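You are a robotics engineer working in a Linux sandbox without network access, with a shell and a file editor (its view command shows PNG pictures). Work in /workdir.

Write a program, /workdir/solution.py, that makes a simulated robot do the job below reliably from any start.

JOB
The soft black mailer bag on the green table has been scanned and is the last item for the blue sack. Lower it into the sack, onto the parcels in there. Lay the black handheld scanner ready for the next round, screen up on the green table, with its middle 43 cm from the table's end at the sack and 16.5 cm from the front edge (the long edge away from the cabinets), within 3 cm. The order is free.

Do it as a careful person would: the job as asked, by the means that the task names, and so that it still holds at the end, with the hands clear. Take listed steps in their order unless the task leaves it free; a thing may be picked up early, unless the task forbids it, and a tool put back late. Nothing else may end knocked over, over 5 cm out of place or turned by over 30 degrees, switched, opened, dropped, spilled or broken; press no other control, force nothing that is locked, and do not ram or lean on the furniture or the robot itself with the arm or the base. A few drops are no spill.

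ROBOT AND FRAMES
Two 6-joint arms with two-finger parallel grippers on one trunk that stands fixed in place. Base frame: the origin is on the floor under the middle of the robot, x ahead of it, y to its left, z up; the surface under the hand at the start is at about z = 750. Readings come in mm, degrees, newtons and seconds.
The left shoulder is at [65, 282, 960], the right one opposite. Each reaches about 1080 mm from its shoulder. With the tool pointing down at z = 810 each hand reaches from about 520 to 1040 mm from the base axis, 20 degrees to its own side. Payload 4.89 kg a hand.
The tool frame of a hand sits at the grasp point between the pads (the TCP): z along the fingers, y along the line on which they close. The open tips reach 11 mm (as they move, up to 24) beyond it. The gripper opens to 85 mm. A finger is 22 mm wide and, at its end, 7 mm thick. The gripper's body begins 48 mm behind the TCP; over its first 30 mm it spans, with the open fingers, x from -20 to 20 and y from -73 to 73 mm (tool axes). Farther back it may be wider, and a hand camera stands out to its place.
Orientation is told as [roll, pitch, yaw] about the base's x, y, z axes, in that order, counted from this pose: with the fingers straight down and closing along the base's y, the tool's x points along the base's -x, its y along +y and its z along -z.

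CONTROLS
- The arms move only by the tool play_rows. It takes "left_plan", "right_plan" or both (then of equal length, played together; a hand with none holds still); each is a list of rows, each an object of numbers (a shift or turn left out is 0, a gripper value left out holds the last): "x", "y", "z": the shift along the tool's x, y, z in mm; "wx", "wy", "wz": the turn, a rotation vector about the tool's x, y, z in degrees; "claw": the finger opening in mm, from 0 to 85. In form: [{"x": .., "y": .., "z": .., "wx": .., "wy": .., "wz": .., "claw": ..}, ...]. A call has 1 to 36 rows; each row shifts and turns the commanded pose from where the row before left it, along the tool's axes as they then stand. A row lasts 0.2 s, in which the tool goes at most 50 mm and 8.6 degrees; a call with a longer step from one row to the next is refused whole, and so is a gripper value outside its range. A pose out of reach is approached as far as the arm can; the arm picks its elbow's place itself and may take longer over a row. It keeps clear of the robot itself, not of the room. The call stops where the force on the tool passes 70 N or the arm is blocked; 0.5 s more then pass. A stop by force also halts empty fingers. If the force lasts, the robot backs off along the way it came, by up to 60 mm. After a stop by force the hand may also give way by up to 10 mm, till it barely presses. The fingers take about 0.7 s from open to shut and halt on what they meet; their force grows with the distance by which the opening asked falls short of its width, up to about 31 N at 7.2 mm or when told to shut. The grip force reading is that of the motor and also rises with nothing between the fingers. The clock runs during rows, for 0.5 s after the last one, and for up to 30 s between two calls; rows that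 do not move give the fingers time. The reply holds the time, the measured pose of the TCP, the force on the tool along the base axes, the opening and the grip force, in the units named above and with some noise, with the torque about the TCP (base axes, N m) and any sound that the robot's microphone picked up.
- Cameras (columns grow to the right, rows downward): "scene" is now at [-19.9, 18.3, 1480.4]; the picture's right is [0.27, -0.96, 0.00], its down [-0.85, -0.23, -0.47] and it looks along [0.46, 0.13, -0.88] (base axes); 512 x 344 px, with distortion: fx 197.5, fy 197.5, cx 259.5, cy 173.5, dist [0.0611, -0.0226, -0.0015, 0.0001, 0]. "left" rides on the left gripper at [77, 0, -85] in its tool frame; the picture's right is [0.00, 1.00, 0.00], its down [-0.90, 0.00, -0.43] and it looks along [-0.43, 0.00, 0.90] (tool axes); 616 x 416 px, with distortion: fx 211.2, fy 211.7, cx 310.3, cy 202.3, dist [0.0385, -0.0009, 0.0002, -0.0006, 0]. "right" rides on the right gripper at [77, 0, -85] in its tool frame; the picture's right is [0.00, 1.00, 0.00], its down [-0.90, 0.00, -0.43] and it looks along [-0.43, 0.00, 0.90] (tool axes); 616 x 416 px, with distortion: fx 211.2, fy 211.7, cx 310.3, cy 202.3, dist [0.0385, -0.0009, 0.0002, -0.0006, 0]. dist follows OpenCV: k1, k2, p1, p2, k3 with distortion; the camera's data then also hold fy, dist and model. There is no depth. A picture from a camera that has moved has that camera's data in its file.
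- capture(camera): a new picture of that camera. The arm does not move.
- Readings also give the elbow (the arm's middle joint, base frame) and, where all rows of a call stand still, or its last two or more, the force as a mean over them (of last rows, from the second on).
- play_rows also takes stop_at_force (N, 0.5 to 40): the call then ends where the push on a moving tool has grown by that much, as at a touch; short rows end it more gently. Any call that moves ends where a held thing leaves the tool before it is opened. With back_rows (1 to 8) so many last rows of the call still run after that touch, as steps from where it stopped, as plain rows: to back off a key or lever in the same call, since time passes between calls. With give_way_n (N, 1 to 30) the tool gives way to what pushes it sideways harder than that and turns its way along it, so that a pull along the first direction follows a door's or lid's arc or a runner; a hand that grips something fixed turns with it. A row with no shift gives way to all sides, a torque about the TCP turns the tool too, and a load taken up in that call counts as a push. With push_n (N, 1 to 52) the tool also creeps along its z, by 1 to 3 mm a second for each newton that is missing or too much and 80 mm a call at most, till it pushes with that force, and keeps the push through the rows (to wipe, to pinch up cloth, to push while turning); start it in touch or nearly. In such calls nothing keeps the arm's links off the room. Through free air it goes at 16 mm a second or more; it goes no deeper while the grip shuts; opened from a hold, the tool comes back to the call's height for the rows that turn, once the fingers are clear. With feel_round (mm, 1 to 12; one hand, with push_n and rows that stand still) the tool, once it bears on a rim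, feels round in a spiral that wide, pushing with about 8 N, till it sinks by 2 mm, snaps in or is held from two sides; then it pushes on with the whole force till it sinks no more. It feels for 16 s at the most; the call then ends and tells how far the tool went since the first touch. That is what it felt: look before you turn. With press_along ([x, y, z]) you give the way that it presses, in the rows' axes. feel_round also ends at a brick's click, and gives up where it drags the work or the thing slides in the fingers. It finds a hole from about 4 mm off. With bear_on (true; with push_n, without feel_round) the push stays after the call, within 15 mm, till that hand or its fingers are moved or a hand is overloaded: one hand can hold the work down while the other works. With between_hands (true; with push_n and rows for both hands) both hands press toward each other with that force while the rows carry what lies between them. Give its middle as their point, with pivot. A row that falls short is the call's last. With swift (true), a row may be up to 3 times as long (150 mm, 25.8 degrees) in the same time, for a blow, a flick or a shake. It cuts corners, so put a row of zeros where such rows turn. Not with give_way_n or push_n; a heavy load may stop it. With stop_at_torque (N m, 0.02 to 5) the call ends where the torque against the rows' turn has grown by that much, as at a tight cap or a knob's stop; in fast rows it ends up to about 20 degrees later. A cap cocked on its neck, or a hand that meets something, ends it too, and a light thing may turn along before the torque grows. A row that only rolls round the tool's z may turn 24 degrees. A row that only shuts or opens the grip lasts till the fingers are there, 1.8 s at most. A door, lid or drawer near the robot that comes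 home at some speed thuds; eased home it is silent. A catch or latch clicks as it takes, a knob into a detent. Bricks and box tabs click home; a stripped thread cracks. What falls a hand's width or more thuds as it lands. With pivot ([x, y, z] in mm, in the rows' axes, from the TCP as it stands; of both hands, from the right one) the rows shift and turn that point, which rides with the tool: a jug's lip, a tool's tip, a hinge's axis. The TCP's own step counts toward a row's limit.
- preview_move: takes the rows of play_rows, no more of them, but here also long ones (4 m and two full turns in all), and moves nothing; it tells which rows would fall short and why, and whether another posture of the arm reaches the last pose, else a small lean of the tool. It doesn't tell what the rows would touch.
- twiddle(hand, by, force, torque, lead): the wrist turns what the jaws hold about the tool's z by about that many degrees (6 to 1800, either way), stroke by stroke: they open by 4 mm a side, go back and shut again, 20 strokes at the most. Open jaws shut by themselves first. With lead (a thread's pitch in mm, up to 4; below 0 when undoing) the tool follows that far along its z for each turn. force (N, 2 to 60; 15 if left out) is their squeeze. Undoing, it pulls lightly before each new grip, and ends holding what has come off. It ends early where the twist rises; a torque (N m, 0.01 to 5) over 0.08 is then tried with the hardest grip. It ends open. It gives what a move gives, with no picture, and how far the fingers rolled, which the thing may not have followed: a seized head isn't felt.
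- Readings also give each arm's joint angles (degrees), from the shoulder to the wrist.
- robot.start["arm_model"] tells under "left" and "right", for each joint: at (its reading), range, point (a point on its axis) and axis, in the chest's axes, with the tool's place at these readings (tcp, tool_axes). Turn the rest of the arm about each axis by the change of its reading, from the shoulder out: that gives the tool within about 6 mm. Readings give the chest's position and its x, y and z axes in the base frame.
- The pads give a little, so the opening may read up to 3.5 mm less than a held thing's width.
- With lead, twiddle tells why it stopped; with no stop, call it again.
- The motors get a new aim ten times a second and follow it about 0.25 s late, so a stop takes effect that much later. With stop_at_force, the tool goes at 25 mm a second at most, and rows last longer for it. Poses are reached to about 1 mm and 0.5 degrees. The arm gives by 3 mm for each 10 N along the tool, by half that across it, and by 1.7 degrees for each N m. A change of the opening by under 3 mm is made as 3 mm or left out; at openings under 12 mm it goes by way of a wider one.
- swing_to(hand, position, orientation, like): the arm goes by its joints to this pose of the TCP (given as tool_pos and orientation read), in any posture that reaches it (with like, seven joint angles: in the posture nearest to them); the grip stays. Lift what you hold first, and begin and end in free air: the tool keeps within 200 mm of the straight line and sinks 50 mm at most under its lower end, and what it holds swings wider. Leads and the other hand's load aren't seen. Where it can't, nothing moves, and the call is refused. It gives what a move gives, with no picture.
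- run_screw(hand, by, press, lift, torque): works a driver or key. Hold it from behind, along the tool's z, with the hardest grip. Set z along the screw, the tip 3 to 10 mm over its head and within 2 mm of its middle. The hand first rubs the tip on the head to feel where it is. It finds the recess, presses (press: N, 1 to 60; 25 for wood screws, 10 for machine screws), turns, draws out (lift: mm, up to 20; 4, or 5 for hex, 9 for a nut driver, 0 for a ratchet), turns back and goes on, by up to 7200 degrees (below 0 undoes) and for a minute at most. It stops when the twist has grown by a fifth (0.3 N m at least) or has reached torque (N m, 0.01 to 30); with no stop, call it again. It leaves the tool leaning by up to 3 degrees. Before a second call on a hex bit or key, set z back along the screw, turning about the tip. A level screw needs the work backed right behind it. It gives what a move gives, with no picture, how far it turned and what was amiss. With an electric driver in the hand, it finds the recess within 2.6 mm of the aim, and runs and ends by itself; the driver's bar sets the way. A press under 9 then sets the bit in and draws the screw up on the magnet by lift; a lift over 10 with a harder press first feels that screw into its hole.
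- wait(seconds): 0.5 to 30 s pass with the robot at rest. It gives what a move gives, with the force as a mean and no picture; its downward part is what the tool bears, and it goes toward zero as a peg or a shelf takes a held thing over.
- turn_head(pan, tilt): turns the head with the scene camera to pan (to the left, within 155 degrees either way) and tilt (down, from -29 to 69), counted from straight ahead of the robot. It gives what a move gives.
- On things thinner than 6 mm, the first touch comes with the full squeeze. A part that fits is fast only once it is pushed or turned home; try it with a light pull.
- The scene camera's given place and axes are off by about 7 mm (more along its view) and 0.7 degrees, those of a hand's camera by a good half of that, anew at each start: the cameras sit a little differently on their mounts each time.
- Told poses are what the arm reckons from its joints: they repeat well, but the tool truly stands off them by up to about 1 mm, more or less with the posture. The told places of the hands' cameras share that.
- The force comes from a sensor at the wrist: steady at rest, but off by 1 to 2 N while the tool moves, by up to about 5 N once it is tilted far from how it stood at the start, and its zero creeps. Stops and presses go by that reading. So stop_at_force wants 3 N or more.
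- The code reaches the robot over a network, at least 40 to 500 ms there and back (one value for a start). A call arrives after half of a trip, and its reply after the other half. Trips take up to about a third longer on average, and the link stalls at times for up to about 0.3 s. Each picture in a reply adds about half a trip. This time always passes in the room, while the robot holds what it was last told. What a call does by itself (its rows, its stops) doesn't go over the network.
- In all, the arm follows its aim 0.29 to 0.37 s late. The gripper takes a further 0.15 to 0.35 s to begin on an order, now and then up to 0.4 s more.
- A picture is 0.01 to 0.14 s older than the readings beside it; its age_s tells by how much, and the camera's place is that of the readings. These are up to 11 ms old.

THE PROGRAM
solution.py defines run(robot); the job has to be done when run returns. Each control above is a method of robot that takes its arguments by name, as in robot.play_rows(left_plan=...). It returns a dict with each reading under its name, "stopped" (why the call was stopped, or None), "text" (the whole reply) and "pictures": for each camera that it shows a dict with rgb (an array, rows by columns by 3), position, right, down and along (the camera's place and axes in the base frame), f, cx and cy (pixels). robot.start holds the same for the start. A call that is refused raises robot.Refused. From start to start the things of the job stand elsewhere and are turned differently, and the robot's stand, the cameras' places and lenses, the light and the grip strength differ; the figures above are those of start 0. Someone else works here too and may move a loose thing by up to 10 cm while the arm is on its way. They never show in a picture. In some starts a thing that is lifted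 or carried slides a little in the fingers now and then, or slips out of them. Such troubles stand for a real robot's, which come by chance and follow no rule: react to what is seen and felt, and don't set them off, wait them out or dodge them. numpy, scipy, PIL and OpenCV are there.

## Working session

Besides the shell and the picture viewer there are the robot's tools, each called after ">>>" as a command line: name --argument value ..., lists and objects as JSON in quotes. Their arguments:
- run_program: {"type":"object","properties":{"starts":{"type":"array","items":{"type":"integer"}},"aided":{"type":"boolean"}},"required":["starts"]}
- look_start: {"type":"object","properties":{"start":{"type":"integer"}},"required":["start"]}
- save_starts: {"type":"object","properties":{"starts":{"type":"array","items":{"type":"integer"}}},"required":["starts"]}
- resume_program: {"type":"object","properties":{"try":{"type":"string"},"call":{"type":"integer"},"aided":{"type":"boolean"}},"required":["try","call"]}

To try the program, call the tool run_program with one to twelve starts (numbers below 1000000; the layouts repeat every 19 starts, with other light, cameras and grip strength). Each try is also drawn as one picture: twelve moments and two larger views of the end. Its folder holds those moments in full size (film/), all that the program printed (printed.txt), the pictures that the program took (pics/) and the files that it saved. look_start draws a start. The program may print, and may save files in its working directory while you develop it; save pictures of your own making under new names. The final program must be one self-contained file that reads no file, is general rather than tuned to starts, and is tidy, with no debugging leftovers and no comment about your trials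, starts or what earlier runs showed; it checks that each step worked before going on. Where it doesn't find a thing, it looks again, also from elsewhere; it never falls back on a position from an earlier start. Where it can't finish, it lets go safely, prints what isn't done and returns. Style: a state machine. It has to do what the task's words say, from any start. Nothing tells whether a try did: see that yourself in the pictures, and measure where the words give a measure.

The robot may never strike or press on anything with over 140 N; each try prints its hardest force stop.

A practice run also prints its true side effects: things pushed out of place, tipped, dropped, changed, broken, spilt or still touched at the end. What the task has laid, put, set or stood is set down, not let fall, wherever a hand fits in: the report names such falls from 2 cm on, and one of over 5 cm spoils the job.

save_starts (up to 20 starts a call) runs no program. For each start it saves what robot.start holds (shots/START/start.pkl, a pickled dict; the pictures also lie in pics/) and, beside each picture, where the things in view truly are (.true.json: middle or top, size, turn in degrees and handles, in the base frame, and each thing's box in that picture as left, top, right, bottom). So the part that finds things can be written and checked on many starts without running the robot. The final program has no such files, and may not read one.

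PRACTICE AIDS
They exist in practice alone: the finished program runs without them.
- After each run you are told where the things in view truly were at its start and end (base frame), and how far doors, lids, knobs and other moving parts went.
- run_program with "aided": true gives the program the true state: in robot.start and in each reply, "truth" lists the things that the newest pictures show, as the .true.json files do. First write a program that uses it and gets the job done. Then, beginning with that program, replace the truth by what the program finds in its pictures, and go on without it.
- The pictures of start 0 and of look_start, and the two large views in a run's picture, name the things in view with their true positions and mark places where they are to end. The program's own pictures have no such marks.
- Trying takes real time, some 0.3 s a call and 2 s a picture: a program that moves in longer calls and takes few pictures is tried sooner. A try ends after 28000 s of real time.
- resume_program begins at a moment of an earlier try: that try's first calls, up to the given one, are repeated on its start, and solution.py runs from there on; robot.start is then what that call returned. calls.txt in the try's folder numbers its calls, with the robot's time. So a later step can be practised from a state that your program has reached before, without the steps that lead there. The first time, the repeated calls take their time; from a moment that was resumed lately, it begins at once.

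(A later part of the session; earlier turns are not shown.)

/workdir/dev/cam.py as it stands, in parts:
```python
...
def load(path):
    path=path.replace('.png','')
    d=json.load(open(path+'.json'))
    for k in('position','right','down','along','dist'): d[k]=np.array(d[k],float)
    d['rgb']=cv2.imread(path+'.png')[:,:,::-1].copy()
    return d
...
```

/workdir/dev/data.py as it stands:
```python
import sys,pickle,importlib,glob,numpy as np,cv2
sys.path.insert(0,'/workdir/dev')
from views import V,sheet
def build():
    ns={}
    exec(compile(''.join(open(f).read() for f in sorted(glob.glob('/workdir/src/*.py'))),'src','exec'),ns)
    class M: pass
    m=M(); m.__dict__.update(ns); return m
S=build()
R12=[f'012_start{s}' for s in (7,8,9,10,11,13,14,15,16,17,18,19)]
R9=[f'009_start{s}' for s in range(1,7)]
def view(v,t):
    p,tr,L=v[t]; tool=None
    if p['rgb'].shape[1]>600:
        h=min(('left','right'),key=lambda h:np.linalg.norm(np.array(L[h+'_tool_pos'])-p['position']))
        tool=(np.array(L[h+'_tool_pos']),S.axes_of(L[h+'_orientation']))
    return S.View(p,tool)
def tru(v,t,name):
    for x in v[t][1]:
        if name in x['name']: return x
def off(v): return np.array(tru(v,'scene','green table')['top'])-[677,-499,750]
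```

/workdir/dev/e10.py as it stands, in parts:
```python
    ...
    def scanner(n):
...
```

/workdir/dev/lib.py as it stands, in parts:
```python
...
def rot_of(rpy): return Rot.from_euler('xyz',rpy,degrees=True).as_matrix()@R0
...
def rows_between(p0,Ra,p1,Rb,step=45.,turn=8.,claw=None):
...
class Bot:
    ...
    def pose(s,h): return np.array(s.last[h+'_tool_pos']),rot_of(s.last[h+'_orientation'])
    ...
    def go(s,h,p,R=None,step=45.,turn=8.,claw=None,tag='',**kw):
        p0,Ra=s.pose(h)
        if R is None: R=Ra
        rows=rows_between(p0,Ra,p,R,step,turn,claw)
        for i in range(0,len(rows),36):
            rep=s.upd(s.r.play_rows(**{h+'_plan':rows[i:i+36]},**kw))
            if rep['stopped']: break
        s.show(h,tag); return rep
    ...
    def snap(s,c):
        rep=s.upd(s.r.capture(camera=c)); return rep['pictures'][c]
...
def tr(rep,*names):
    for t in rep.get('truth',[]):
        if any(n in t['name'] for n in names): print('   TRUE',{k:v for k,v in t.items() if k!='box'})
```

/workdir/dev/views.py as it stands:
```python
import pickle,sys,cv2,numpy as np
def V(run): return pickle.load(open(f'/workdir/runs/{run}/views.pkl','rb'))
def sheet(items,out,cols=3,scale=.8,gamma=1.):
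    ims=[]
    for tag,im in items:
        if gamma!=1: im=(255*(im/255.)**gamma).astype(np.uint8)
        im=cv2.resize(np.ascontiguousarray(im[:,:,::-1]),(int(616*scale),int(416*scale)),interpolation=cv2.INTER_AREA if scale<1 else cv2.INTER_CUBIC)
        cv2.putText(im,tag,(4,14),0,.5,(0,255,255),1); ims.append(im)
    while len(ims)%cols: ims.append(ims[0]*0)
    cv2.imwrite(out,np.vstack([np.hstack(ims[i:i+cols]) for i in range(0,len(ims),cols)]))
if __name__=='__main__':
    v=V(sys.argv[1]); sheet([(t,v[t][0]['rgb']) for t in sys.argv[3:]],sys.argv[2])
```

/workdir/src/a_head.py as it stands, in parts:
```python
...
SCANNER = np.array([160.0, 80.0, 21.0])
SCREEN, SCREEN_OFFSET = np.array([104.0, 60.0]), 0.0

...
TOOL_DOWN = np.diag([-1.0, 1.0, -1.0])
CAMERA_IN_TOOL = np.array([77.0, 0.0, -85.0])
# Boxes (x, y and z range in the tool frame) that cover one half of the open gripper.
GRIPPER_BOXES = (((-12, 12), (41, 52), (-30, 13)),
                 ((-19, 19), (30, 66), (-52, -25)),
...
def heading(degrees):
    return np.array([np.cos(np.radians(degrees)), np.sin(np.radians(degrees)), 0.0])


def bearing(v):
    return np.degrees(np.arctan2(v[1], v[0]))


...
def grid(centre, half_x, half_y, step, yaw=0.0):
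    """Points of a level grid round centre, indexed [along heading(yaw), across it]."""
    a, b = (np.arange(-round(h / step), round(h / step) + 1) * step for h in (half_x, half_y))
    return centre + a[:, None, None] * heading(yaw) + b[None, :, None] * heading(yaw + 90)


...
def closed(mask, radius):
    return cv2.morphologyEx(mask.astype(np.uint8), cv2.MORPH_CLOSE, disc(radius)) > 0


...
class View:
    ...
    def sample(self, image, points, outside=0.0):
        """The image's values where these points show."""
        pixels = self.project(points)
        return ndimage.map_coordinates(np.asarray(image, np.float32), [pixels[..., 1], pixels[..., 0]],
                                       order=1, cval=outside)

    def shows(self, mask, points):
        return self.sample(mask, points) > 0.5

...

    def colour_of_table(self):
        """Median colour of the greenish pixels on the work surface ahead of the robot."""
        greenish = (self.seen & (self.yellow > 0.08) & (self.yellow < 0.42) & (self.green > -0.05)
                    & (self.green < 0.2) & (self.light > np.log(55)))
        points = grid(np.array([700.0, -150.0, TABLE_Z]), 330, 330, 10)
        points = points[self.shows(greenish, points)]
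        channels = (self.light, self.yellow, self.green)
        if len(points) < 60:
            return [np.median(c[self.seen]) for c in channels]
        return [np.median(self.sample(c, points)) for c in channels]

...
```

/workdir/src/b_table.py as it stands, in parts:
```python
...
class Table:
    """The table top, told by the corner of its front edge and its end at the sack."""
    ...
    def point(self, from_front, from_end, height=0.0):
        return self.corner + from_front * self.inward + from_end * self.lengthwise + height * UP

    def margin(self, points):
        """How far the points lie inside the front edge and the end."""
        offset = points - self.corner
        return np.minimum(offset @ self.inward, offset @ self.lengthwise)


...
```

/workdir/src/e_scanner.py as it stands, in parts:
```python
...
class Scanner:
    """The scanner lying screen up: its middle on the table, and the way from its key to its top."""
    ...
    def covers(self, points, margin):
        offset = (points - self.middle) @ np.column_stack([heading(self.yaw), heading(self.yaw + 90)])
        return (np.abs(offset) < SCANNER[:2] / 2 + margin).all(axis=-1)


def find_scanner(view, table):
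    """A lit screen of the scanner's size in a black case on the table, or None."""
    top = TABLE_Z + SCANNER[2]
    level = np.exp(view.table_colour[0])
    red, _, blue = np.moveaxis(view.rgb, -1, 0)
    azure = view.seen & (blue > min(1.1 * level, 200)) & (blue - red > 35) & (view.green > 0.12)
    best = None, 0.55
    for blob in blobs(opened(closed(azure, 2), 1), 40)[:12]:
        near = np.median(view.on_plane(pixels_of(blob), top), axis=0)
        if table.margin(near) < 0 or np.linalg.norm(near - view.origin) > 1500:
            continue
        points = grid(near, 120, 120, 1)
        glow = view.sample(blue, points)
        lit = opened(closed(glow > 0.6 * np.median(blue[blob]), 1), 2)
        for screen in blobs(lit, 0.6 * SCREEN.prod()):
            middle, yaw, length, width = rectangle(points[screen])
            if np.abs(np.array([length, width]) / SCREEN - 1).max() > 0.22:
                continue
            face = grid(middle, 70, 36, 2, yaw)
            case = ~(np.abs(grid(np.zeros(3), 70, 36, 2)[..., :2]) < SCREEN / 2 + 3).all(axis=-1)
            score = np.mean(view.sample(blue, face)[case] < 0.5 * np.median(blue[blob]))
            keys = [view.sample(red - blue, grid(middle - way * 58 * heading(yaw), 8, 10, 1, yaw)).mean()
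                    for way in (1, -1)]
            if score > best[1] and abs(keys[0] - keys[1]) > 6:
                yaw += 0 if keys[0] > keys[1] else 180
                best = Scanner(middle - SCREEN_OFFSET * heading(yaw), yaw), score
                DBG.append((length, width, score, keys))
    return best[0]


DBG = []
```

View /workdir/start0/pics/000_scene.png

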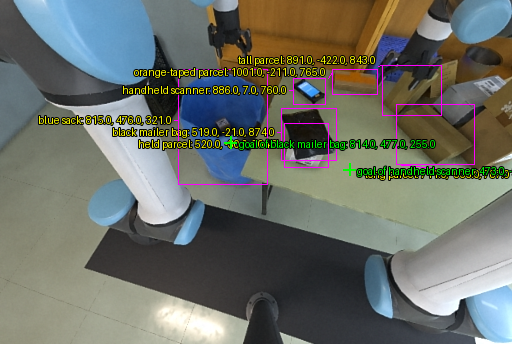

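```bash
cd /workdir; python3 - <<'E'
import sys; sys.path.insert(0,'dev')
from data import *
v=V('012_start13')
sheet([(t,v[t][0]['rgb']) for t in ('sack','in0','in2','c5','laid','s03')],'pics/a.png',cols=3,scale=.9)
print(off(v)); 
for t in v['laid'][1]: print({k:x for k,x in t.items() if k!='box'})
E
```

```text
[  0. -50.   0.]
{'name': 'black mailer bag', 'centre': [808.0, 213.0, 98.0], 'corners': [[884.0, 239.0, 17.0], [746.0, 257.0, 15.0], [734.0, 187.0, 174.0], [869.0, 178.0, 180.0]], 'top_z': 200.0}
{'name': 'blue sack', 'centre': [814.0, 424.0, 320.0], 'corners': [[1036.0, 647.0, 491.0], [640.0, 628.0, 541.0], [611.0, 170.0, 533.0], [899.0, 168.0, 524.0]], 'top_z': 659.0}
{'name': 'handheld scanner', 'centre': [840.0, -82.0, 760.0], 'size': [80.0, 160.0, 21.0], 'yaw': -37.0, 'tilt': 0, 'foot_top_z': [750.0, 771.0]}
{'name': 'green table', 'top': [677.0, -549.0, 750.0], 'size': [1340.0, 750.0], 'yaw': -94.0}
{'name': 'held parcel', 'centre': [520.0, -80.0, 804.0], 'size': [139.0, 148.0, 108.0], 'yaw': -90.0, 'tilt': 0, 'foot_top_z': [750.0, 858.0]}
{'name': 'left cabinet left door', 'centre': [1084.0, 331.0, 383.0], 'handles': [[1040.0, 177.0, 525.0]], 'moves': 'turns', 'axis': [0.0, 0.0, -1.0], 'pivot': [1093.0, 528.0, 0.0], 'now': 4.6, 'shut_open': [0.0, 100.0]}
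{'name': 'small oblong parcel', 'centre': [877.0, 379.0, 255.0], 'size': [135.0, 90.0, 60.0], 'yaw': 0.0, 'tilt': 36, 'foot_top_z': [190.0, 319.0]}
{'name': 'small upright parcel', 'centre': [932.0, 532.0, 253.0], 'size': [85.0, 85.0, 125.0], 'yaw': -42.0, 'tilt': 0, 'foot_top_z': [190.0, 316.0]}
{'name': 'wide bagged parcel', 'centre': [748.0, 425.0, 209.0], 'size': [200.0, 150.0, 75.0], 'yaw': -90.0, 'tilt': 17, 'foot_top_z': [151.0, 267.0]}
{'name': 'front scan key', 'centre': [805.0, -130.0, 770.0], 'handles': [[805.0, -130.0, 771.0]], 'moves': 'slides', 'axis': [0.0, 0.0, -1.0], 'now': -0.0, 'shut_open': [0.0, 1.0]}
```

View /workdir/pics/a.png

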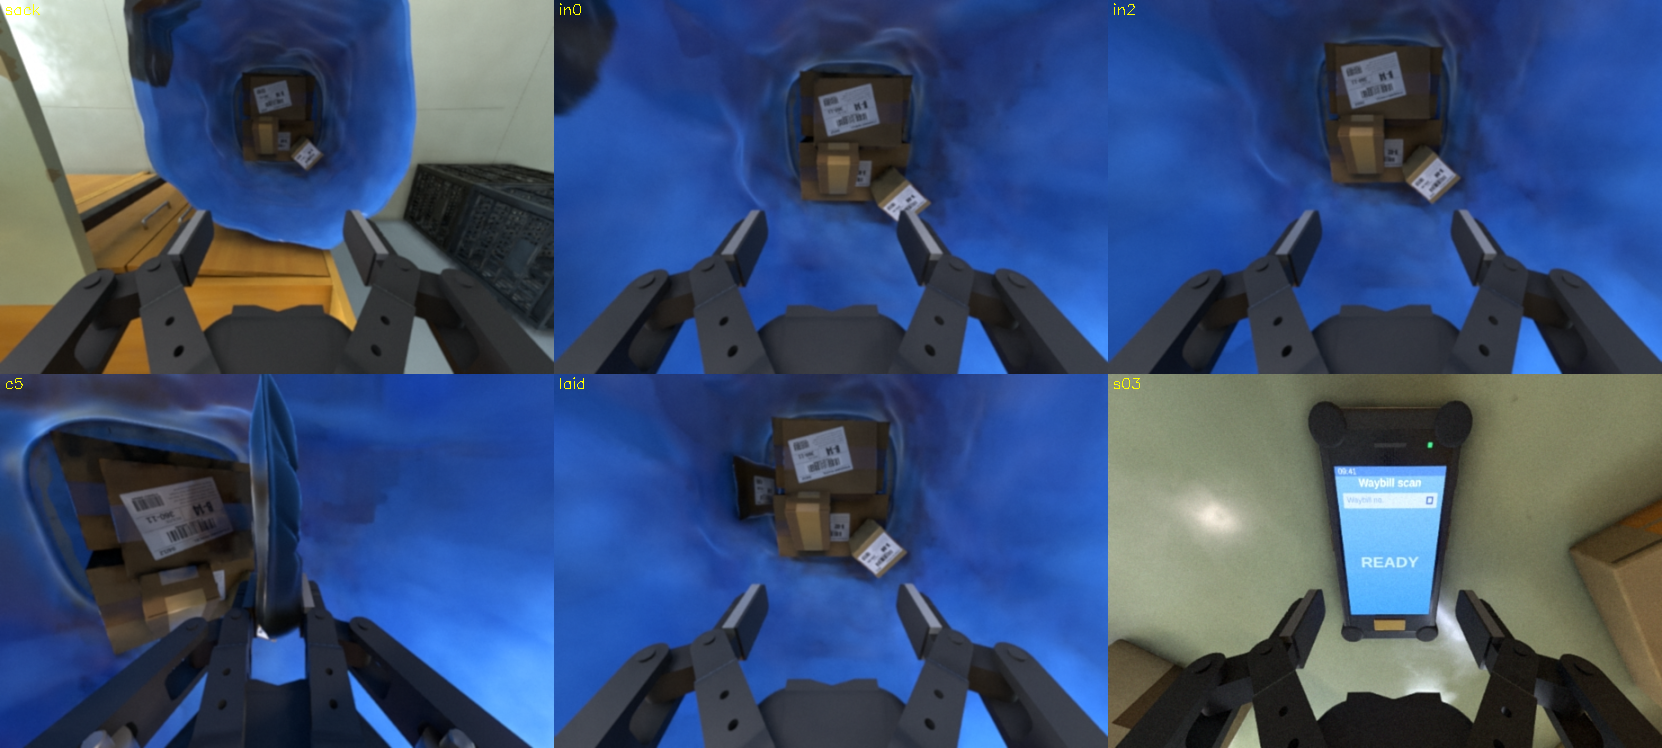

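```bash
cd /workdir; python3 - <<'E'
import re
s=open('src/e_scanner.py').read()
s=s.replace("                DBG.append((length, width, score, keys))\n","").replace("\n\nDBG = []\n","\n\n").replace("\n\nDBG = []","\n\n")
open('src/e_scanner.py','w').write(s)
s=open('src/a_head.py').read()
s=s.replace("np.array([104.0, 60.0]), 0.0","np.array([102.0, 59.5]), 3.0")
s=s.replace('''CAMERA_IN_TOOL = np.array([77.0, 0.0, -85.0])
''','''CAMERA_IN_TOOL = np.array([77.0, 0.0, -85.0])
CAMERA_SHIFTS = np.arange(-14, 14.1, 0.5)
''')
s=s.replace('''    def colour_of_table(self):''','''    def pad_clarity(self):
        """How clearly the open fingertips' inner edges show at each of CAMERA_SHIFTS beside their told place."""
        position, axes = self.tool
        x, y = np.meshgrid(np.arange(-13.0, 3.0), CAMERA_SHIFTS, indexing="ij")

        def light_at(across):
            return self.sample(self.light, position + np.stack([x, y + across, 0 * x + 11], -1) @ axes.T)

        def edge(across):
            return np.clip(light_at(across - np.sign(across)) - light_at(across + np.sign(across)), 0, None).mean(0)

        return np.max([np.sqrt(edge(half) * edge(-half)) for half in np.arange(39, 46.1, 0.5)], axis=0)

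    def colour_of_table(self):''')
open('src/a_head.py','w').write(s)
E
cat > dev/t_pad.py <<'E'
import sys,time; sys.path.insert(0,'dev')
from data import *
for r in R9+R12:
    v=V(r); o=off(v); T=S.Table(o+[338,205,750],-4); line=[]; acc=0; errs=[]
    for t in ('front','m0','table','s01','s02','s03','s1','s2','s3'):
        if t not in v: continue
        w=view(v,t); c=w.pad_clarity(); acc=acc+c; sh=S.CAMERA_SHIFTS[acc.argmax()]
        line.append(f"{S.CAMERA_SHIFTS[c.argmax()]:.1f}({c.max():.1f})")
        if t[0]=='s':
            w.origin=w.origin-sh*w.tool[1][:,1]
            sc=S.find_scanner(w,T); tr=tru(v,t,'handheld')
            if sc is None: errs.append('--'); continue
            a=S.heading(tr['yaw']+90); e=sc.middle-tr['centre']; d=(sc.yaw-tr['yaw']-90+180)%360-180
            errs.append(f"{e@a:.0f},{e@np.cross(S.UP,a):.1f},{d:.1f}")
    accl=sum(view(v,t).pad_clarity() for t in ('end','side','sack') if t in v)
    print(r,' '.join(line),'=>',sh,' | ',' '.join(errs),'L',S.CAMERA_SHIFTS[accl.argmax()],round(accl.max(),1))
E
python3 dev/t_pad.py; tail -5 src/e_scanner.py
```

```text
                yaw += 0 if keys[0] > keys[1] else 180
                best = Scanner(middle - SCREEN_OFFSET * heading(yaw), yaw), score
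    return best[0]

Traceback (most recent call last):
  File "/workdir/dev/t_pad.py", line 7, in <module>
    w=view(v,t); c=w.pad_clarity(); acc=acc+c; sh=S.CAMERA_SHIFTS[acc.argmax()]
                   ~~~~~~~~~~~~~^^
  File "src", line 153, in pad_clarity
TypeError: cannot unpack non-iterable NoneType object
```

```bash
cd /workdir; sed -i 's/        if t not in v: continue/        if t not in v or v[t][0]["rgb"].shape[1]<600: continue/' dev/t_pad.py; sed -i "s/if t in v)/if t in v and v[t][0]['rgb'].shape[1]>600)/" dev/t_pad.py; python3 dev/t_pad.py
```

```text
009_start1 -4.0(0.5) -4.5(0.4) -4.0(0.7) -4.5(0.7) => -4.5  |  0,0.1,0.1 2,-0.2,0.3 2,-0.0,0.1 L -2.5 1.0
009_start2 3.0(0.9) 3.5(1.0) 3.0(1.3) 3.0(1.2) => 3.0  |  2,0.5,0.8 1,0.4,0.7 1,0.4,0.6 L 1.0 1.4
009_start3 1.0(0.8) 1.0(1.0) 1.5(1.1) 0.5(1.1) => 1.0  |  -1,0.2,0.8 -2,-0.1,0.9 -2,0.2,0.8 L -1.5 0.9
009_start4 -2.0(0.7) -1.0(0.7) -1.0(0.8) -1.5(0.8) => -1.5  |  2,0.1,0.7 1,-0.1,0.5 1,-0.1,0.5 L -1.5 1.5
009_start5 4.5(0.6) 5.0(0.7) 5.0(0.7) 4.5(0.7) => 5.0  |  -4,-0.6,0.7 -2,-0.3,0.6 -2,-0.1,0.7 L -4.0 1.2
009_start6 2.0(0.8) 2.0(0.9) 2.0(1.0) 2.0(1.0) => 2.0  |  -1,0.9,0.7 -1,0.5,0.8 -1,0.5,0.8 L -1.5 0.7
012_start7 -3.0(0.6) -3.0(0.8) -3.0(0.8) -3.0(0.8) -3.5(1.4) -3.5(1.4) => -3.0  |  -2,0.3,0.1 -4,0.4,0.5 -4,0.1,0.3 L 4.0 1.6
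012_start8 1.5(0.6) 1.5(0.8) 1.5(0.7) 1.0(1.1) 1.0(1.1) 0.5(1.1) => 1.0  |  -3,-0.0,0.1 -4,-0.0,0.1 -4,0.1,0.1 L -4.5 1.2
012_start9 -7.5(0.3) -4.5(0.6) -4.0(0.7) -5.0(0.9) -4.5(1.0) -4.5(1.0) => -4.5  |  -1,1.2,0.4 -0,0.1,0.1 -0,-0.2,0.1 L 1.5 1.0
012_start10 -3.5(0.5) -3.5(0.6) -3.5(0.6) -3.0(0.8) -3.5(0.9) -3.0(0.9) => -3.5  |  5,-0.7,0.1 4,-0.9,-0.0 2,-2.3,-0.1 L -1.5 1.7
012_start11 -4.5(0.6) -4.0(0.9) -4.5(0.8) -4.5(0.9) -4.5(1.2) -4.5(1.4) => -4.5  |  -3,0.2,0.1 -3,0.2,0.1 -2,0.2,0.1 L 0.0 1.5
012_start13 -0.5(0.3) 2.0(0.7) 2.0(0.7) 1.5(0.9) 2.0(0.9) 1.5(0.9) => 1.5  |  -1,0.4,0.1 -1,0.3,0.1 -1,-0.6,0.3 L -0.5 0.9
012_start14 -7.5(0.5) -7.5(0.6) -7.5(0.6) -6.5(0.8) -6.5(1.0) -6.0(0.9) => -7.0  |  3,0.9,1.0 3,-0.0,0.8 3,-0.4,0.7 L 1.0 2.2
012_start15 0.0(0.3) -0.5(0.5) -0.5(0.4) -0.5(0.5) -0.5(0.7) -1.0(0.7) => -0.5  |  1,0.7,1.2 3,0.4,1.1 4,0.6,1.5 L -2.5 0.9
012_start16 -1.0(0.5) -4.5(0.6) -1.5(0.7) -0.5(0.8) -0.5(0.9) 7.0(1.0) => -1.0  |  5,-0.4,0.6 2,-0.4,0.4 -- L -0.5 2.0
012_start17 -2.5(0.5) -2.5(0.8) -2.5(0.6) -2.0(1.0) -2.0(1.0) -2.5(1.0) => -2.5  |  0,-0.1,0.3 1,-0.4,0.1 1,-0.6,0.5 L 4.5 1.4
012_start18 1.0(0.4) 1.5(0.5) 1.5(0.5) 4.0(0.4) 0.5(0.8) 0.5(0.8) => 1.0  |  3,0.3,0.1 3,-0.0,0.1 3,0.0,0.3 L -1.5 1.1
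012_start19 0.0(0.6) -1.0(0.9) -0.5(0.8) -0.5(1.0) 0.0(1.1) 0.0(0.9) => -0.5  |  -6,-0.9,0.4 -6,-0.7,0.1 -6,-1.0,0.5 L 2.0 1.5
```

```bash
cd /workdir; python3 - <<'E'
import sys,json,glob; sys.path.insert(0,'dev')
from data import *
for s in range(19):
    T={}
    for f in glob.glob(f'shots/{s}/**/*.true.json',recursive=True):
        j=json.load(open(f)); j=j if isinstance(j,list) else j.get('things',j)
        for t in j: T[t['name']]=t
    if 'green table' not in T: print(s,'-'); continue
    o=np.array(T['green table']['top'])-[677,-499,750]; m=T['black mailer bag']; sc=T['handheld scanner']
    c=np.array(max(m['corners'],key=lambda p:p[1])); d=np.array(m['centre'])-c
    print(s,o[:2],T['green table']['yaw'],'mailer',np.array(m['centre'])-o,round(S.bearing(d)),'scanner',sc['centre'][:2],(np.array(sc['centre'])-o)[:2],sc['yaw']+90,'dR %d dL %d'%(np.hypot(sc['centre'][0]-60,sc['centre'][1]+420),np.hypot(sc['centre'][0]-60,sc['centre'][1]-420)))
E
cat > dev/e14.py <<'E'
def run(robot):
    b=Bot(robot)
    def prev(h,poses):
        p,R=b.pose(h); rows=[]
        for q,Q in poses:
            rows+=rows_between(p,R,q,Q,step=4000,turn=400); p,R=np.array(q,float),Q
        r=robot.preview_move(**{h+'_plan':rows}); print({k:v for k,v in r.items() if not k.startswith(('left_','right_','chest','head'))}); print()
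    D=rot_of([0,0,-127])
    prev('right',[([800,-50,900],D),([800,-50,770],D),([473,-235,800],D)])
    prev('right',[([800,-50,900],D),([900,150,770],D),([473,-235,800],D)])
    prev('right',[([800,-50,900],rot_of([0,0,-170])),([800,-50,770],rot_of([0,0,-170]))])
    prev('left',[([850,100,900],D),([850,100,770],D),([730,-200,800],D),([473,-235,800],D)])
    b.go('right',[450,-620,1150])
    prev('left',[([850,100,900],D),([850,100,770],D),([730,-200,800],D),([473,-235,800],D)])
    b.go('left',[850,100,1000],D); b.go('left',[730,-200,900],D); b.go('left',[473,-235,850],D)
    b.snap('scene')
E
cat dev/lib.py dev/e14.py > solution.py
```

```text
0 [0. 0.] -94.0 mailer [519. -21. 874.] -115 scanner [886.0, 7.0] [886.   7.] 53.0 dR 929 dL 923
1 [  0. -50.] -94.0 mailer [519. -21. 874.] -115 scanner [845.0, -271.0] [ 845. -221.] 53.0 dR 799 dL 1045
2 [-50.   0.] -94.0 mailer [519. -21. 874.] -115 scanner [699.0, -185.0] [ 749. -185.] 53.0 dR 680 dL 879
3 [-50. -50.] -94.0 mailer [519. -21. 874.] -115 scanner [816.0, 38.0] [866.  88.] 53.0 dR 883 dL 847
4 [ 0. 50.] -94.0 mailer [519. -21. 874.] -115 scanner [987.0, 101.0] [987.  51.] 53.0 dR 1063 dL 980
5 [  0. -50.] -94.0 mailer [519. -21. 874.] -115 scanner [896.0, 51.0] [896. 101.] 53.0 dR 959 dL 913
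6 [0. 0.] -94.0 mailer [519. -21. 874.] -115 scanner [767.0, -150.0] [ 767. -150.] 53.0 dR 756 dL 908
7 [-50.  50.] -94.0 mailer [519. -21. 874.] -115 scanner [714.0, 127.0] [764.  77.] 53.0 dR 852 dL 716
8 [ 0. 50.] -94.0 mailer [519. -21. 874.] -115 scanner [752.0, -56.0] [ 752. -106.] 53.0 dR 781 dL 839
9 [  0. -50.] -94.0 mailer [519. -21. 874.] -115 scanner [814.0, -95.0] [814. -45.] 53.0 dR 821 dL 913
10 [ 50. -50.] -94.0 mailer [519. -21. 874.] -115 scanner [884.0, -196.0] [ 834. -146.] 53.0 dR 853 dL 1028
11 [ 0. 50.] -94.0 mailer [519. -21. 874.] -115 scanner [728.0, 93.0] [728.  43.] 53.0 dR 842 dL 743
12 [ 50. -50.] -94.0 mailer [519. -21. 874.] -115 scanner [1028.0, -10.0] [978.  40.] 53.0 dR 1051 dL 1059
13 [  0. -50.] -94.0 mailer [519. -21. 874.] -115 scanner [840.0, -82.0] [840. -32.] 53.0 dR 850 dL 927
14 [50. 50.] -94.0 mailer [519. -21. 874.] -115 scanner [833.0, -132.0] [ 783. -182.] 53.0 dR 824 dL 949
15 [ 0. 50.] -94.0 mailer [519. -21. 874.] -115 scanner [836.0, -134.0] [ 836. -184.] 53.0 dR 827 dL 953
16 [ 0. 50.] -94.0 mailer [519. -21. 874.] -115 scanner [802.0, 147.0] [802.  97.] 53.0 dR 933 dL 790
17 [-50. -50.] -94.0 mailer [519. -21. 874.] -115 scanner [860.0, 13.0] [910.  63.] 53.0 dR 909 dL 897
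18 [-50. -50.] -94.0 mailer [519. -21. 874.] -115 scanner [731.0, 30.0] [781.  80.] 53.0 dR 807 dL 776
```

>>> run_program --starts '[0]' --aided true

```text
start 0: the program ran to its end; ended at 12 s after 10 calls; force stops 0; side effects: none; picture: runs/018_start0/film.png
truly, at the start (base frame, mm): black mailer bag middle [519.0, -21.0, 874.0]; blue sack middle [815.0, 476.0, 321.0]; handheld scanner middle [886.0, 7.0, 760.0], turned -37.0 degrees; green table top [677.0, -499.0, 750.0], turned -94.0 degrees; held parcel middle [520.0, -30.0, 804.0], turned -90.0 degrees; tall parcel middle [891.0, -422.0, 843.0], turned -45.0 degrees; long parcel middle [711.0, -533.0, 787.0], turned -52.0 degrees; front scan key middle [851.0, -41.0, 770.0], slid to -0.0 (shut 0.0, open 1.0); left scan key middle [863.0, 39.0, 760.0], slid to -0.0 (shut 0.0, open 1.0); orange-taped parcel middle [1001.0, -211.0, 765.0], turned -87.0 degrees
truly, at the end (base frame, mm): black mailer bag middle [519.0, -21.0, 874.0]; blue sack middle [815.0, 476.0, 321.0]; handheld scanner middle [886.0, 7.0, 760.0], turned -37.0 degrees; green table top [677.0, -499.0, 750.0], turned -94.0 degrees; held parcel middle [520.0, -30.0, 804.0], turned -90.0 degrees; big parcel middle [708.0, -738.0, 988.0], turned -66.0 degrees; long parcel middle [711.0, -533.0, 787.0], turned -52.0 degrees; square parcel middle [696.0, -724.0, 839.0], turned -60.0 degrees; front scan key middle [851.0, -41.0, 770.0], slid to -0.0 (shut 0.0, open 1.0)
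truly, parts that move: front scan key slides from 0 (shut) to 1 (open) mm: -0 at the start, -0 to -0 on the way, -0 at the end; left scan key slides from 0 (shut) to 1 (open) mm: -0 at the start, -0 to -0 on the way, -0 at the end
', 'centre': [851.0, -41.0, 770.0], 'handles': [[851.0, -41.0, 771.0]], 'moves': 'slides', 'axis': [0.0, 0.0, -1.0], 'now': -0.0, 'shut_open': [0.0, 1.0]}, {'name': 'left scan key', 'centre': [863.0, 39.0, 760.0], 'handles': [[862.0, 39.0, 760.0]], 'moves': 'slides', 'axis': [0.8, -0.59, 0.0], 'now': -0.0, 'shut_open': [0.0, 1.0]}, {'name': 'orange-taped parcel', 'centre': [1001.0, -211.0, 765.0], 'size': [204.0, 108.0, 31.0], 'yaw': -87.0, 'tilt': 0, 'foot_top_z': [750.0, 781.0]}], 'pictures': {}}

 t 3.2 right [449.7, -619.3, 1149.5] [0.1, -0.1, 0.0] F [0.2, 0.2, 0.0] T [-0.03, 0.04, -0.01] gap 85.2 grip 0.1 q [-45.0, -10.2, 0.0, 98.3, 88.1, 89.8, -45.0] stop None
{'stopped': None, 'text': 'every row is in reach', 'every row is in reach': '', 'truth': [{'name': 'black mailer bag', 'centre': [519.0, -21.0, 874.0], 'corners': [[641.0, -45.0, 874.0], [572.0, 91.0, 874.0], [400.0, 5.0, 874.0], [469.0, -131.0, 875.0]], 'top_z': 893.0}, {'name': 'blue sack', 'centre': [815.0, 476.0, 321.0], 'corners': [[1036.0, 699.0, 490.0], [641.0, 680.0, 541.0], [611.0, 224.0, 536.0], [899.0, 224.0, 525.0]], 'top_z': 660.0}, {'name': 'handheld scanner', 'centre': [886.0, 7.0, 760.0], 'size': [80.0, 160.0, 21.0], 'yaw': -37.0, 'tilt': 0, 'foot_top_z': [750.0, 771.0]}, {'name': 'green table', 'top': [677.0, -499.0, 750.0], 'size': [1340.0, 750.0], 'yaw': -94.0}, {'name': 'big parcel', 'centre': [708.0, -738.0, 988.0], 'size': [200.0, 190.0, 120.0], 'yaw': -66.0, 'tilt': 0, 'foot_top_z': [928.0, 1048.0]}, {'name': 'square parcel', 'centre': [696.0, -724.0, 839.0],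 'size': [150.0, 168.0, 178.0], 'yaw': -60.0, 'tilt': 0, 'foot_top_z': [750.0, 928.0]}, {'name': 'held parcel', 'centre': [520.0, -30.0, 804.0], 'size': [139.0, 148.0, 108.0], 'yaw': -90.0, 'tilt': 0, 'foot_top_z': [750.0, 858.0]}, {'name': 'left scan key', 'centre': [863.0, 39.0, 760.0], 'handles': [[862.0, 39.0, 760.0]], 'moves': 'slides', 'axis': [0.8, -0.59, 0.0], 'now': -0.0, 'shut_open': [0.0, 1.0]}], 'pictures': {}}

 t 7.3 left [849.5, 100.5, 999.7] [-0.3, 0.0, -127.1] F [-0.1, -0.2, 0.2] T [0.04, 0.0, 0.0] gap 85.2 grip 0.1 q [13.0, 56.1, 0.0, 27.2, 83.1, 90.1, -114.0] stop None
 t 9.8 left [733.1, -189.8, 903.8] [0.8, 0.1, -126.9] F [0.4, -0.1, 0.2] T [0.02, 0.06, 0.0] gap 85.2 grip 0.1 q [33.7, 74.4, 0.0, 5.4, 80.5, 90.1, -93.2] stop None
 t 12.0 left [472.5, -235.3, 850.9] [0.0, 0.0, -126.8] F [0.4, -0.3, -0.2] T [0.06, 0.09, -0.01] gap 85.2 grip 0.0 q [47.8, 46.0, 0.0, 68.4, 114.4, 90.0, -78.9] stop None
```

```bash
cd /workdir; grep -o "^{'stopped.*'truth'" runs/018_start0/printed.txt | cut -c1-900
```

```text
{'stopped': None, 'text': 'every row is in reach', 'every row is in reach': '', 'truth'
{'stopped': None, 'text': 'right hand would fall short: row 2, 3 (row 2: joint 3 at its end (1 is at the shoulder); short by 129.0 mm and 0.0 degrees; another posture of the arm reaches the last pose)', 'right hand would fall short': 'row 2, 3 (row 2: joint 3 at its end (1 is at the shoulder); short by 129.0 mm and 0.0 degrees; another posture of the arm reaches the last pose)', 'truth'
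{'stopped': None, 'text': 'right hand would fall short: row 1, 2 (row 1: joint 6 at its end (1 is at the shoulder); short by 19.0 mm and 11.0 degrees; another posture of the arm reaches the last pose)', 'right hand would fall short': 'row 1, 2 (row 1: joint 6 at its end (1 is at the shoulder); short by 19.0 mm and 11.0 degrees; another posture of the arm reaches the last pose)', 'truth'
{'stopped': None, 'text': 'left hand would fall short: row 3, 4 (row 3: the arm would meet the other arm; short by 6.0 mm and 0.0 degrees; another posture of the arm reaches the last pose)', 'left hand would fall short': 'row 3, 4 (row 3: the arm would meet the other arm; short by 6.0 mm and 0.0 degrees; another posture of the arm reaches the last pose)', 'truth'
{'stopped': None, 'text': 'every row is in reach', 'every row is in reach': '', 'truth'
```

View /workdir/runs/018_start0/film.png

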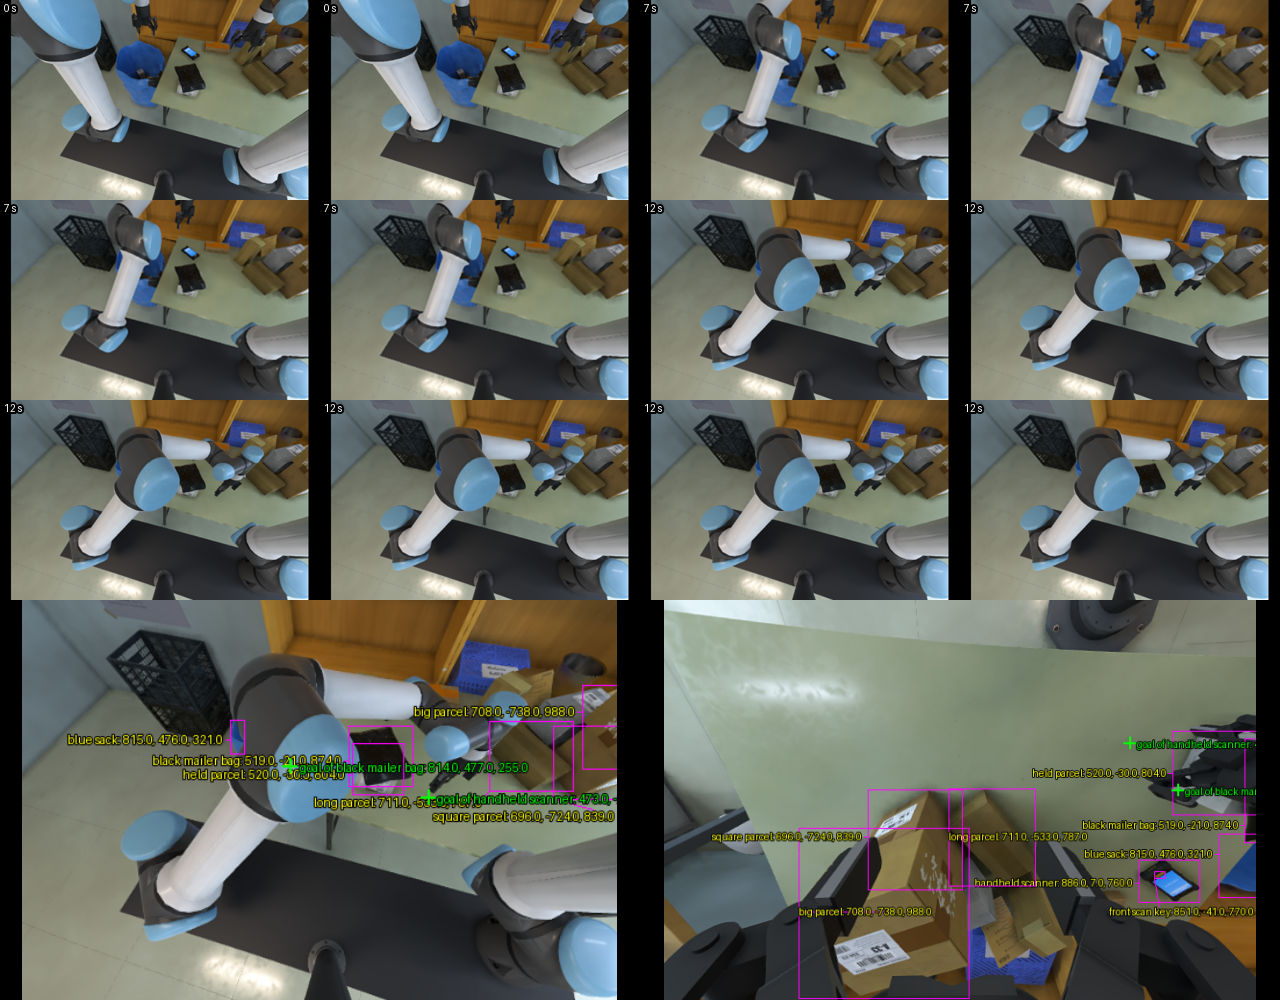

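```bash
cd /workdir; cat >> src/e_scanner.py <<'E'
def plan_route(views, table, scanner, goal):
    """The way point by which the scanner gets to goal over bare table, and the least room on that way."""
    step = 5
    middle = table.point(350, 330)
    points = grid(middle, 450, 450, step, table.yaw)
    bare = np.any([v.shows(v.bare(), points) for v in views], axis=0) | scanner.covers(points, 25)
    room = step * ndimage.distance_transform_edt(closed(bare, 2) & (table.margin(points) > 0))

    vias = points[::4, ::4][room[::4, ::4] > 60]
    if not len(vias):
        return None, 0.0
    share = np.linspace(0, 1, 30)[:, None, None]
    ends = np.array([scanner.middle, goal])[:, None, None]
    ways = ends + share * (vias - ends)
    cells = (ways - points[0, 0]) @ np.column_stack([heading(table.yaw), heading(table.yaw + 90)]) / step
    rooms = ndimage.map_coordinates(room, np.moveaxis(cells, -1, 0), order=1)
    toll = 1 + (np.maximum(150 - rooms, 0) / 30) ** 2
    best = (toll.mean(axis=1) * np.linalg.norm(vias - ends[:, 0], axis=-1)).sum(axis=0).argmin()
    under_way = np.linalg.norm(ways[:, :, best] - scanner.middle, axis=-1) > 100
    return vias[best], rooms[:, :, best][under_way].min(initial=150.0)


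E
cat > dev/t_route.py <<'E'
import sys,time; sys.path.insert(0,'dev')
from data import *
from scipy import ndimage
ims=[]
for r in R9+R12:
    v=V(r); o=off(v); T=S.Table(o+[338,205,750],-4)
    vs=[view(v,t) for t in ('table','m0') if t in v]
    sc=S.find_scanner(vs[0],T); goal=T.point(165,430)
    via,room=S.plan_route(vs,T,sc,goal)
    print(r,len(vs),(sc.middle-o).round(),(via-o).round(),round(room))
    pts=S.grid(T.point(350,330),450,450,5,T.yaw)
    bare=np.any([w.shows(w.bare(),pts) for w in vs],axis=0)|sc.covers(pts,25)
    im=np.dstack([vs[0].sample(vs[0].rgb[...,k],pts) for k in range(3)])
    im[~S.closed(bare,2)]*=[1,.4,.4]; im=cv2.resize(im.astype(np.uint8),None,fx=1.5,fy=1.5)
    A=np.column_stack([S.heading(-4),S.heading(86)])
    px=[tuple((((p-pts[0,0])@A/5)[::-1]*1.5).astype(int).tolist()) for p in (sc.middle,via,goal)]
    cv2.line(im,px[0],px[1],(255,255,0),2); cv2.line(im,px[1],px[2],(255,255,0),2)
    ims.append(im[::-1,::-1,::-1])
cv2.imwrite('pics/a.png',np.vstack([np.hstack(ims[i:i+6]) for i in range(0,18,6)]))
E
python3 dev/t_route.py
```

```text
Traceback (most recent call last):
  File "/workdir/dev/t_route.py", line 9, in <module>
    via,room=S.plan_route(vs,T,sc,goal)
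             ~~~~~~~~~~~~^^^^^^^^^^^^^^
  File "src", line 452, in plan_route
AttributeError: 'NoneType' object has no attribute 'covers'
```

View /workdir/pics/a.png

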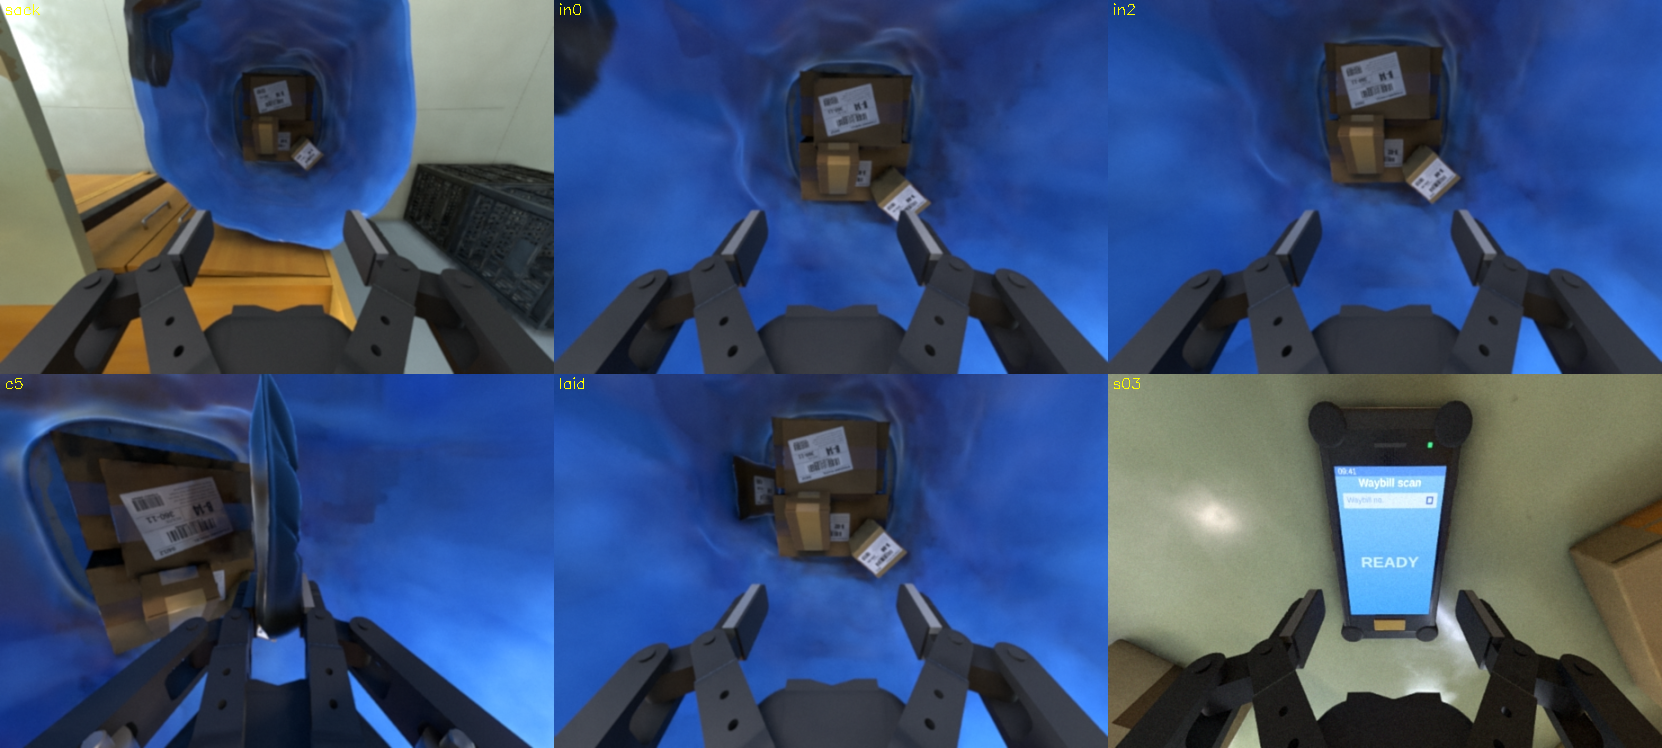

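```bash
cd /workdir; python3 - <<'E'
s=open('dev/t_route.py').read()
s=s.replace("vs=[view(v,t) for t in ('table','m0') if t in v]","vs=[view(v,t) for t in ('table','m0','front') if t in v][:2]")
s=s.replace("sc=S.find_scanner(vs[0],T);","tr=tru(v,'scene','handheld'); sc=S.Scanner(tr['centre'],tr['yaw']+90);")
open('dev/t_route.py','w').write(s)
E
python3 dev/t_route.py
```

```text
009_start1 2 [ 845. -221.  750.] [ 665. -279.  750.] 130
009_start2 2 [ 749. -185.  750.] [ 625. -276.  750.] 127
009_start3 2 [866.  88. 750.] [ 826. -270.  750.] 74
009_start4 2 [987.  51. 750.] [ 685. -280.  750.] 73
009_start5 2 [896. 101. 750.] [ 806. -269.  750.] 84
009_start6 2 [ 767. -150.  750.] [ 765. -286.  750.] 139
012_start7 2 [764.  77. 750.] [ 686. -260.  750.] 125
012_start8 2 [ 752. -106.  750.] [ 646. -258.  750.] 130
012_start9 2 [814. -45. 750.] [ 646. -258.  750.] 124
012_start10 2 [ 834. -146.  750.] [ 545. -271.  750.] 111
012_start11 2 [728.  43. 750.] [ 748. -245.  750.] 124
012_start13 2 [840. -32. 750.] [ 627. -256.  750.] 130
012_start14 2 [ 783. -182.  750.] [ 565. -272.  750.] 104
012_start15 2 [ 836. -184.  750.] [ 587. -253.  750.] 124
012_start16 2 [802.  97. 750.] [ 646. -258.  750.] 111
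012_start17 2 [910.  63. 750.] [ 627. -256.  750.] 120
012_start18 2 [781.  80. 750.] [ 668. -239.  750.] 120
012_start19 2 [886.   7. 750.] [ 627. -256.  750.] 129
```

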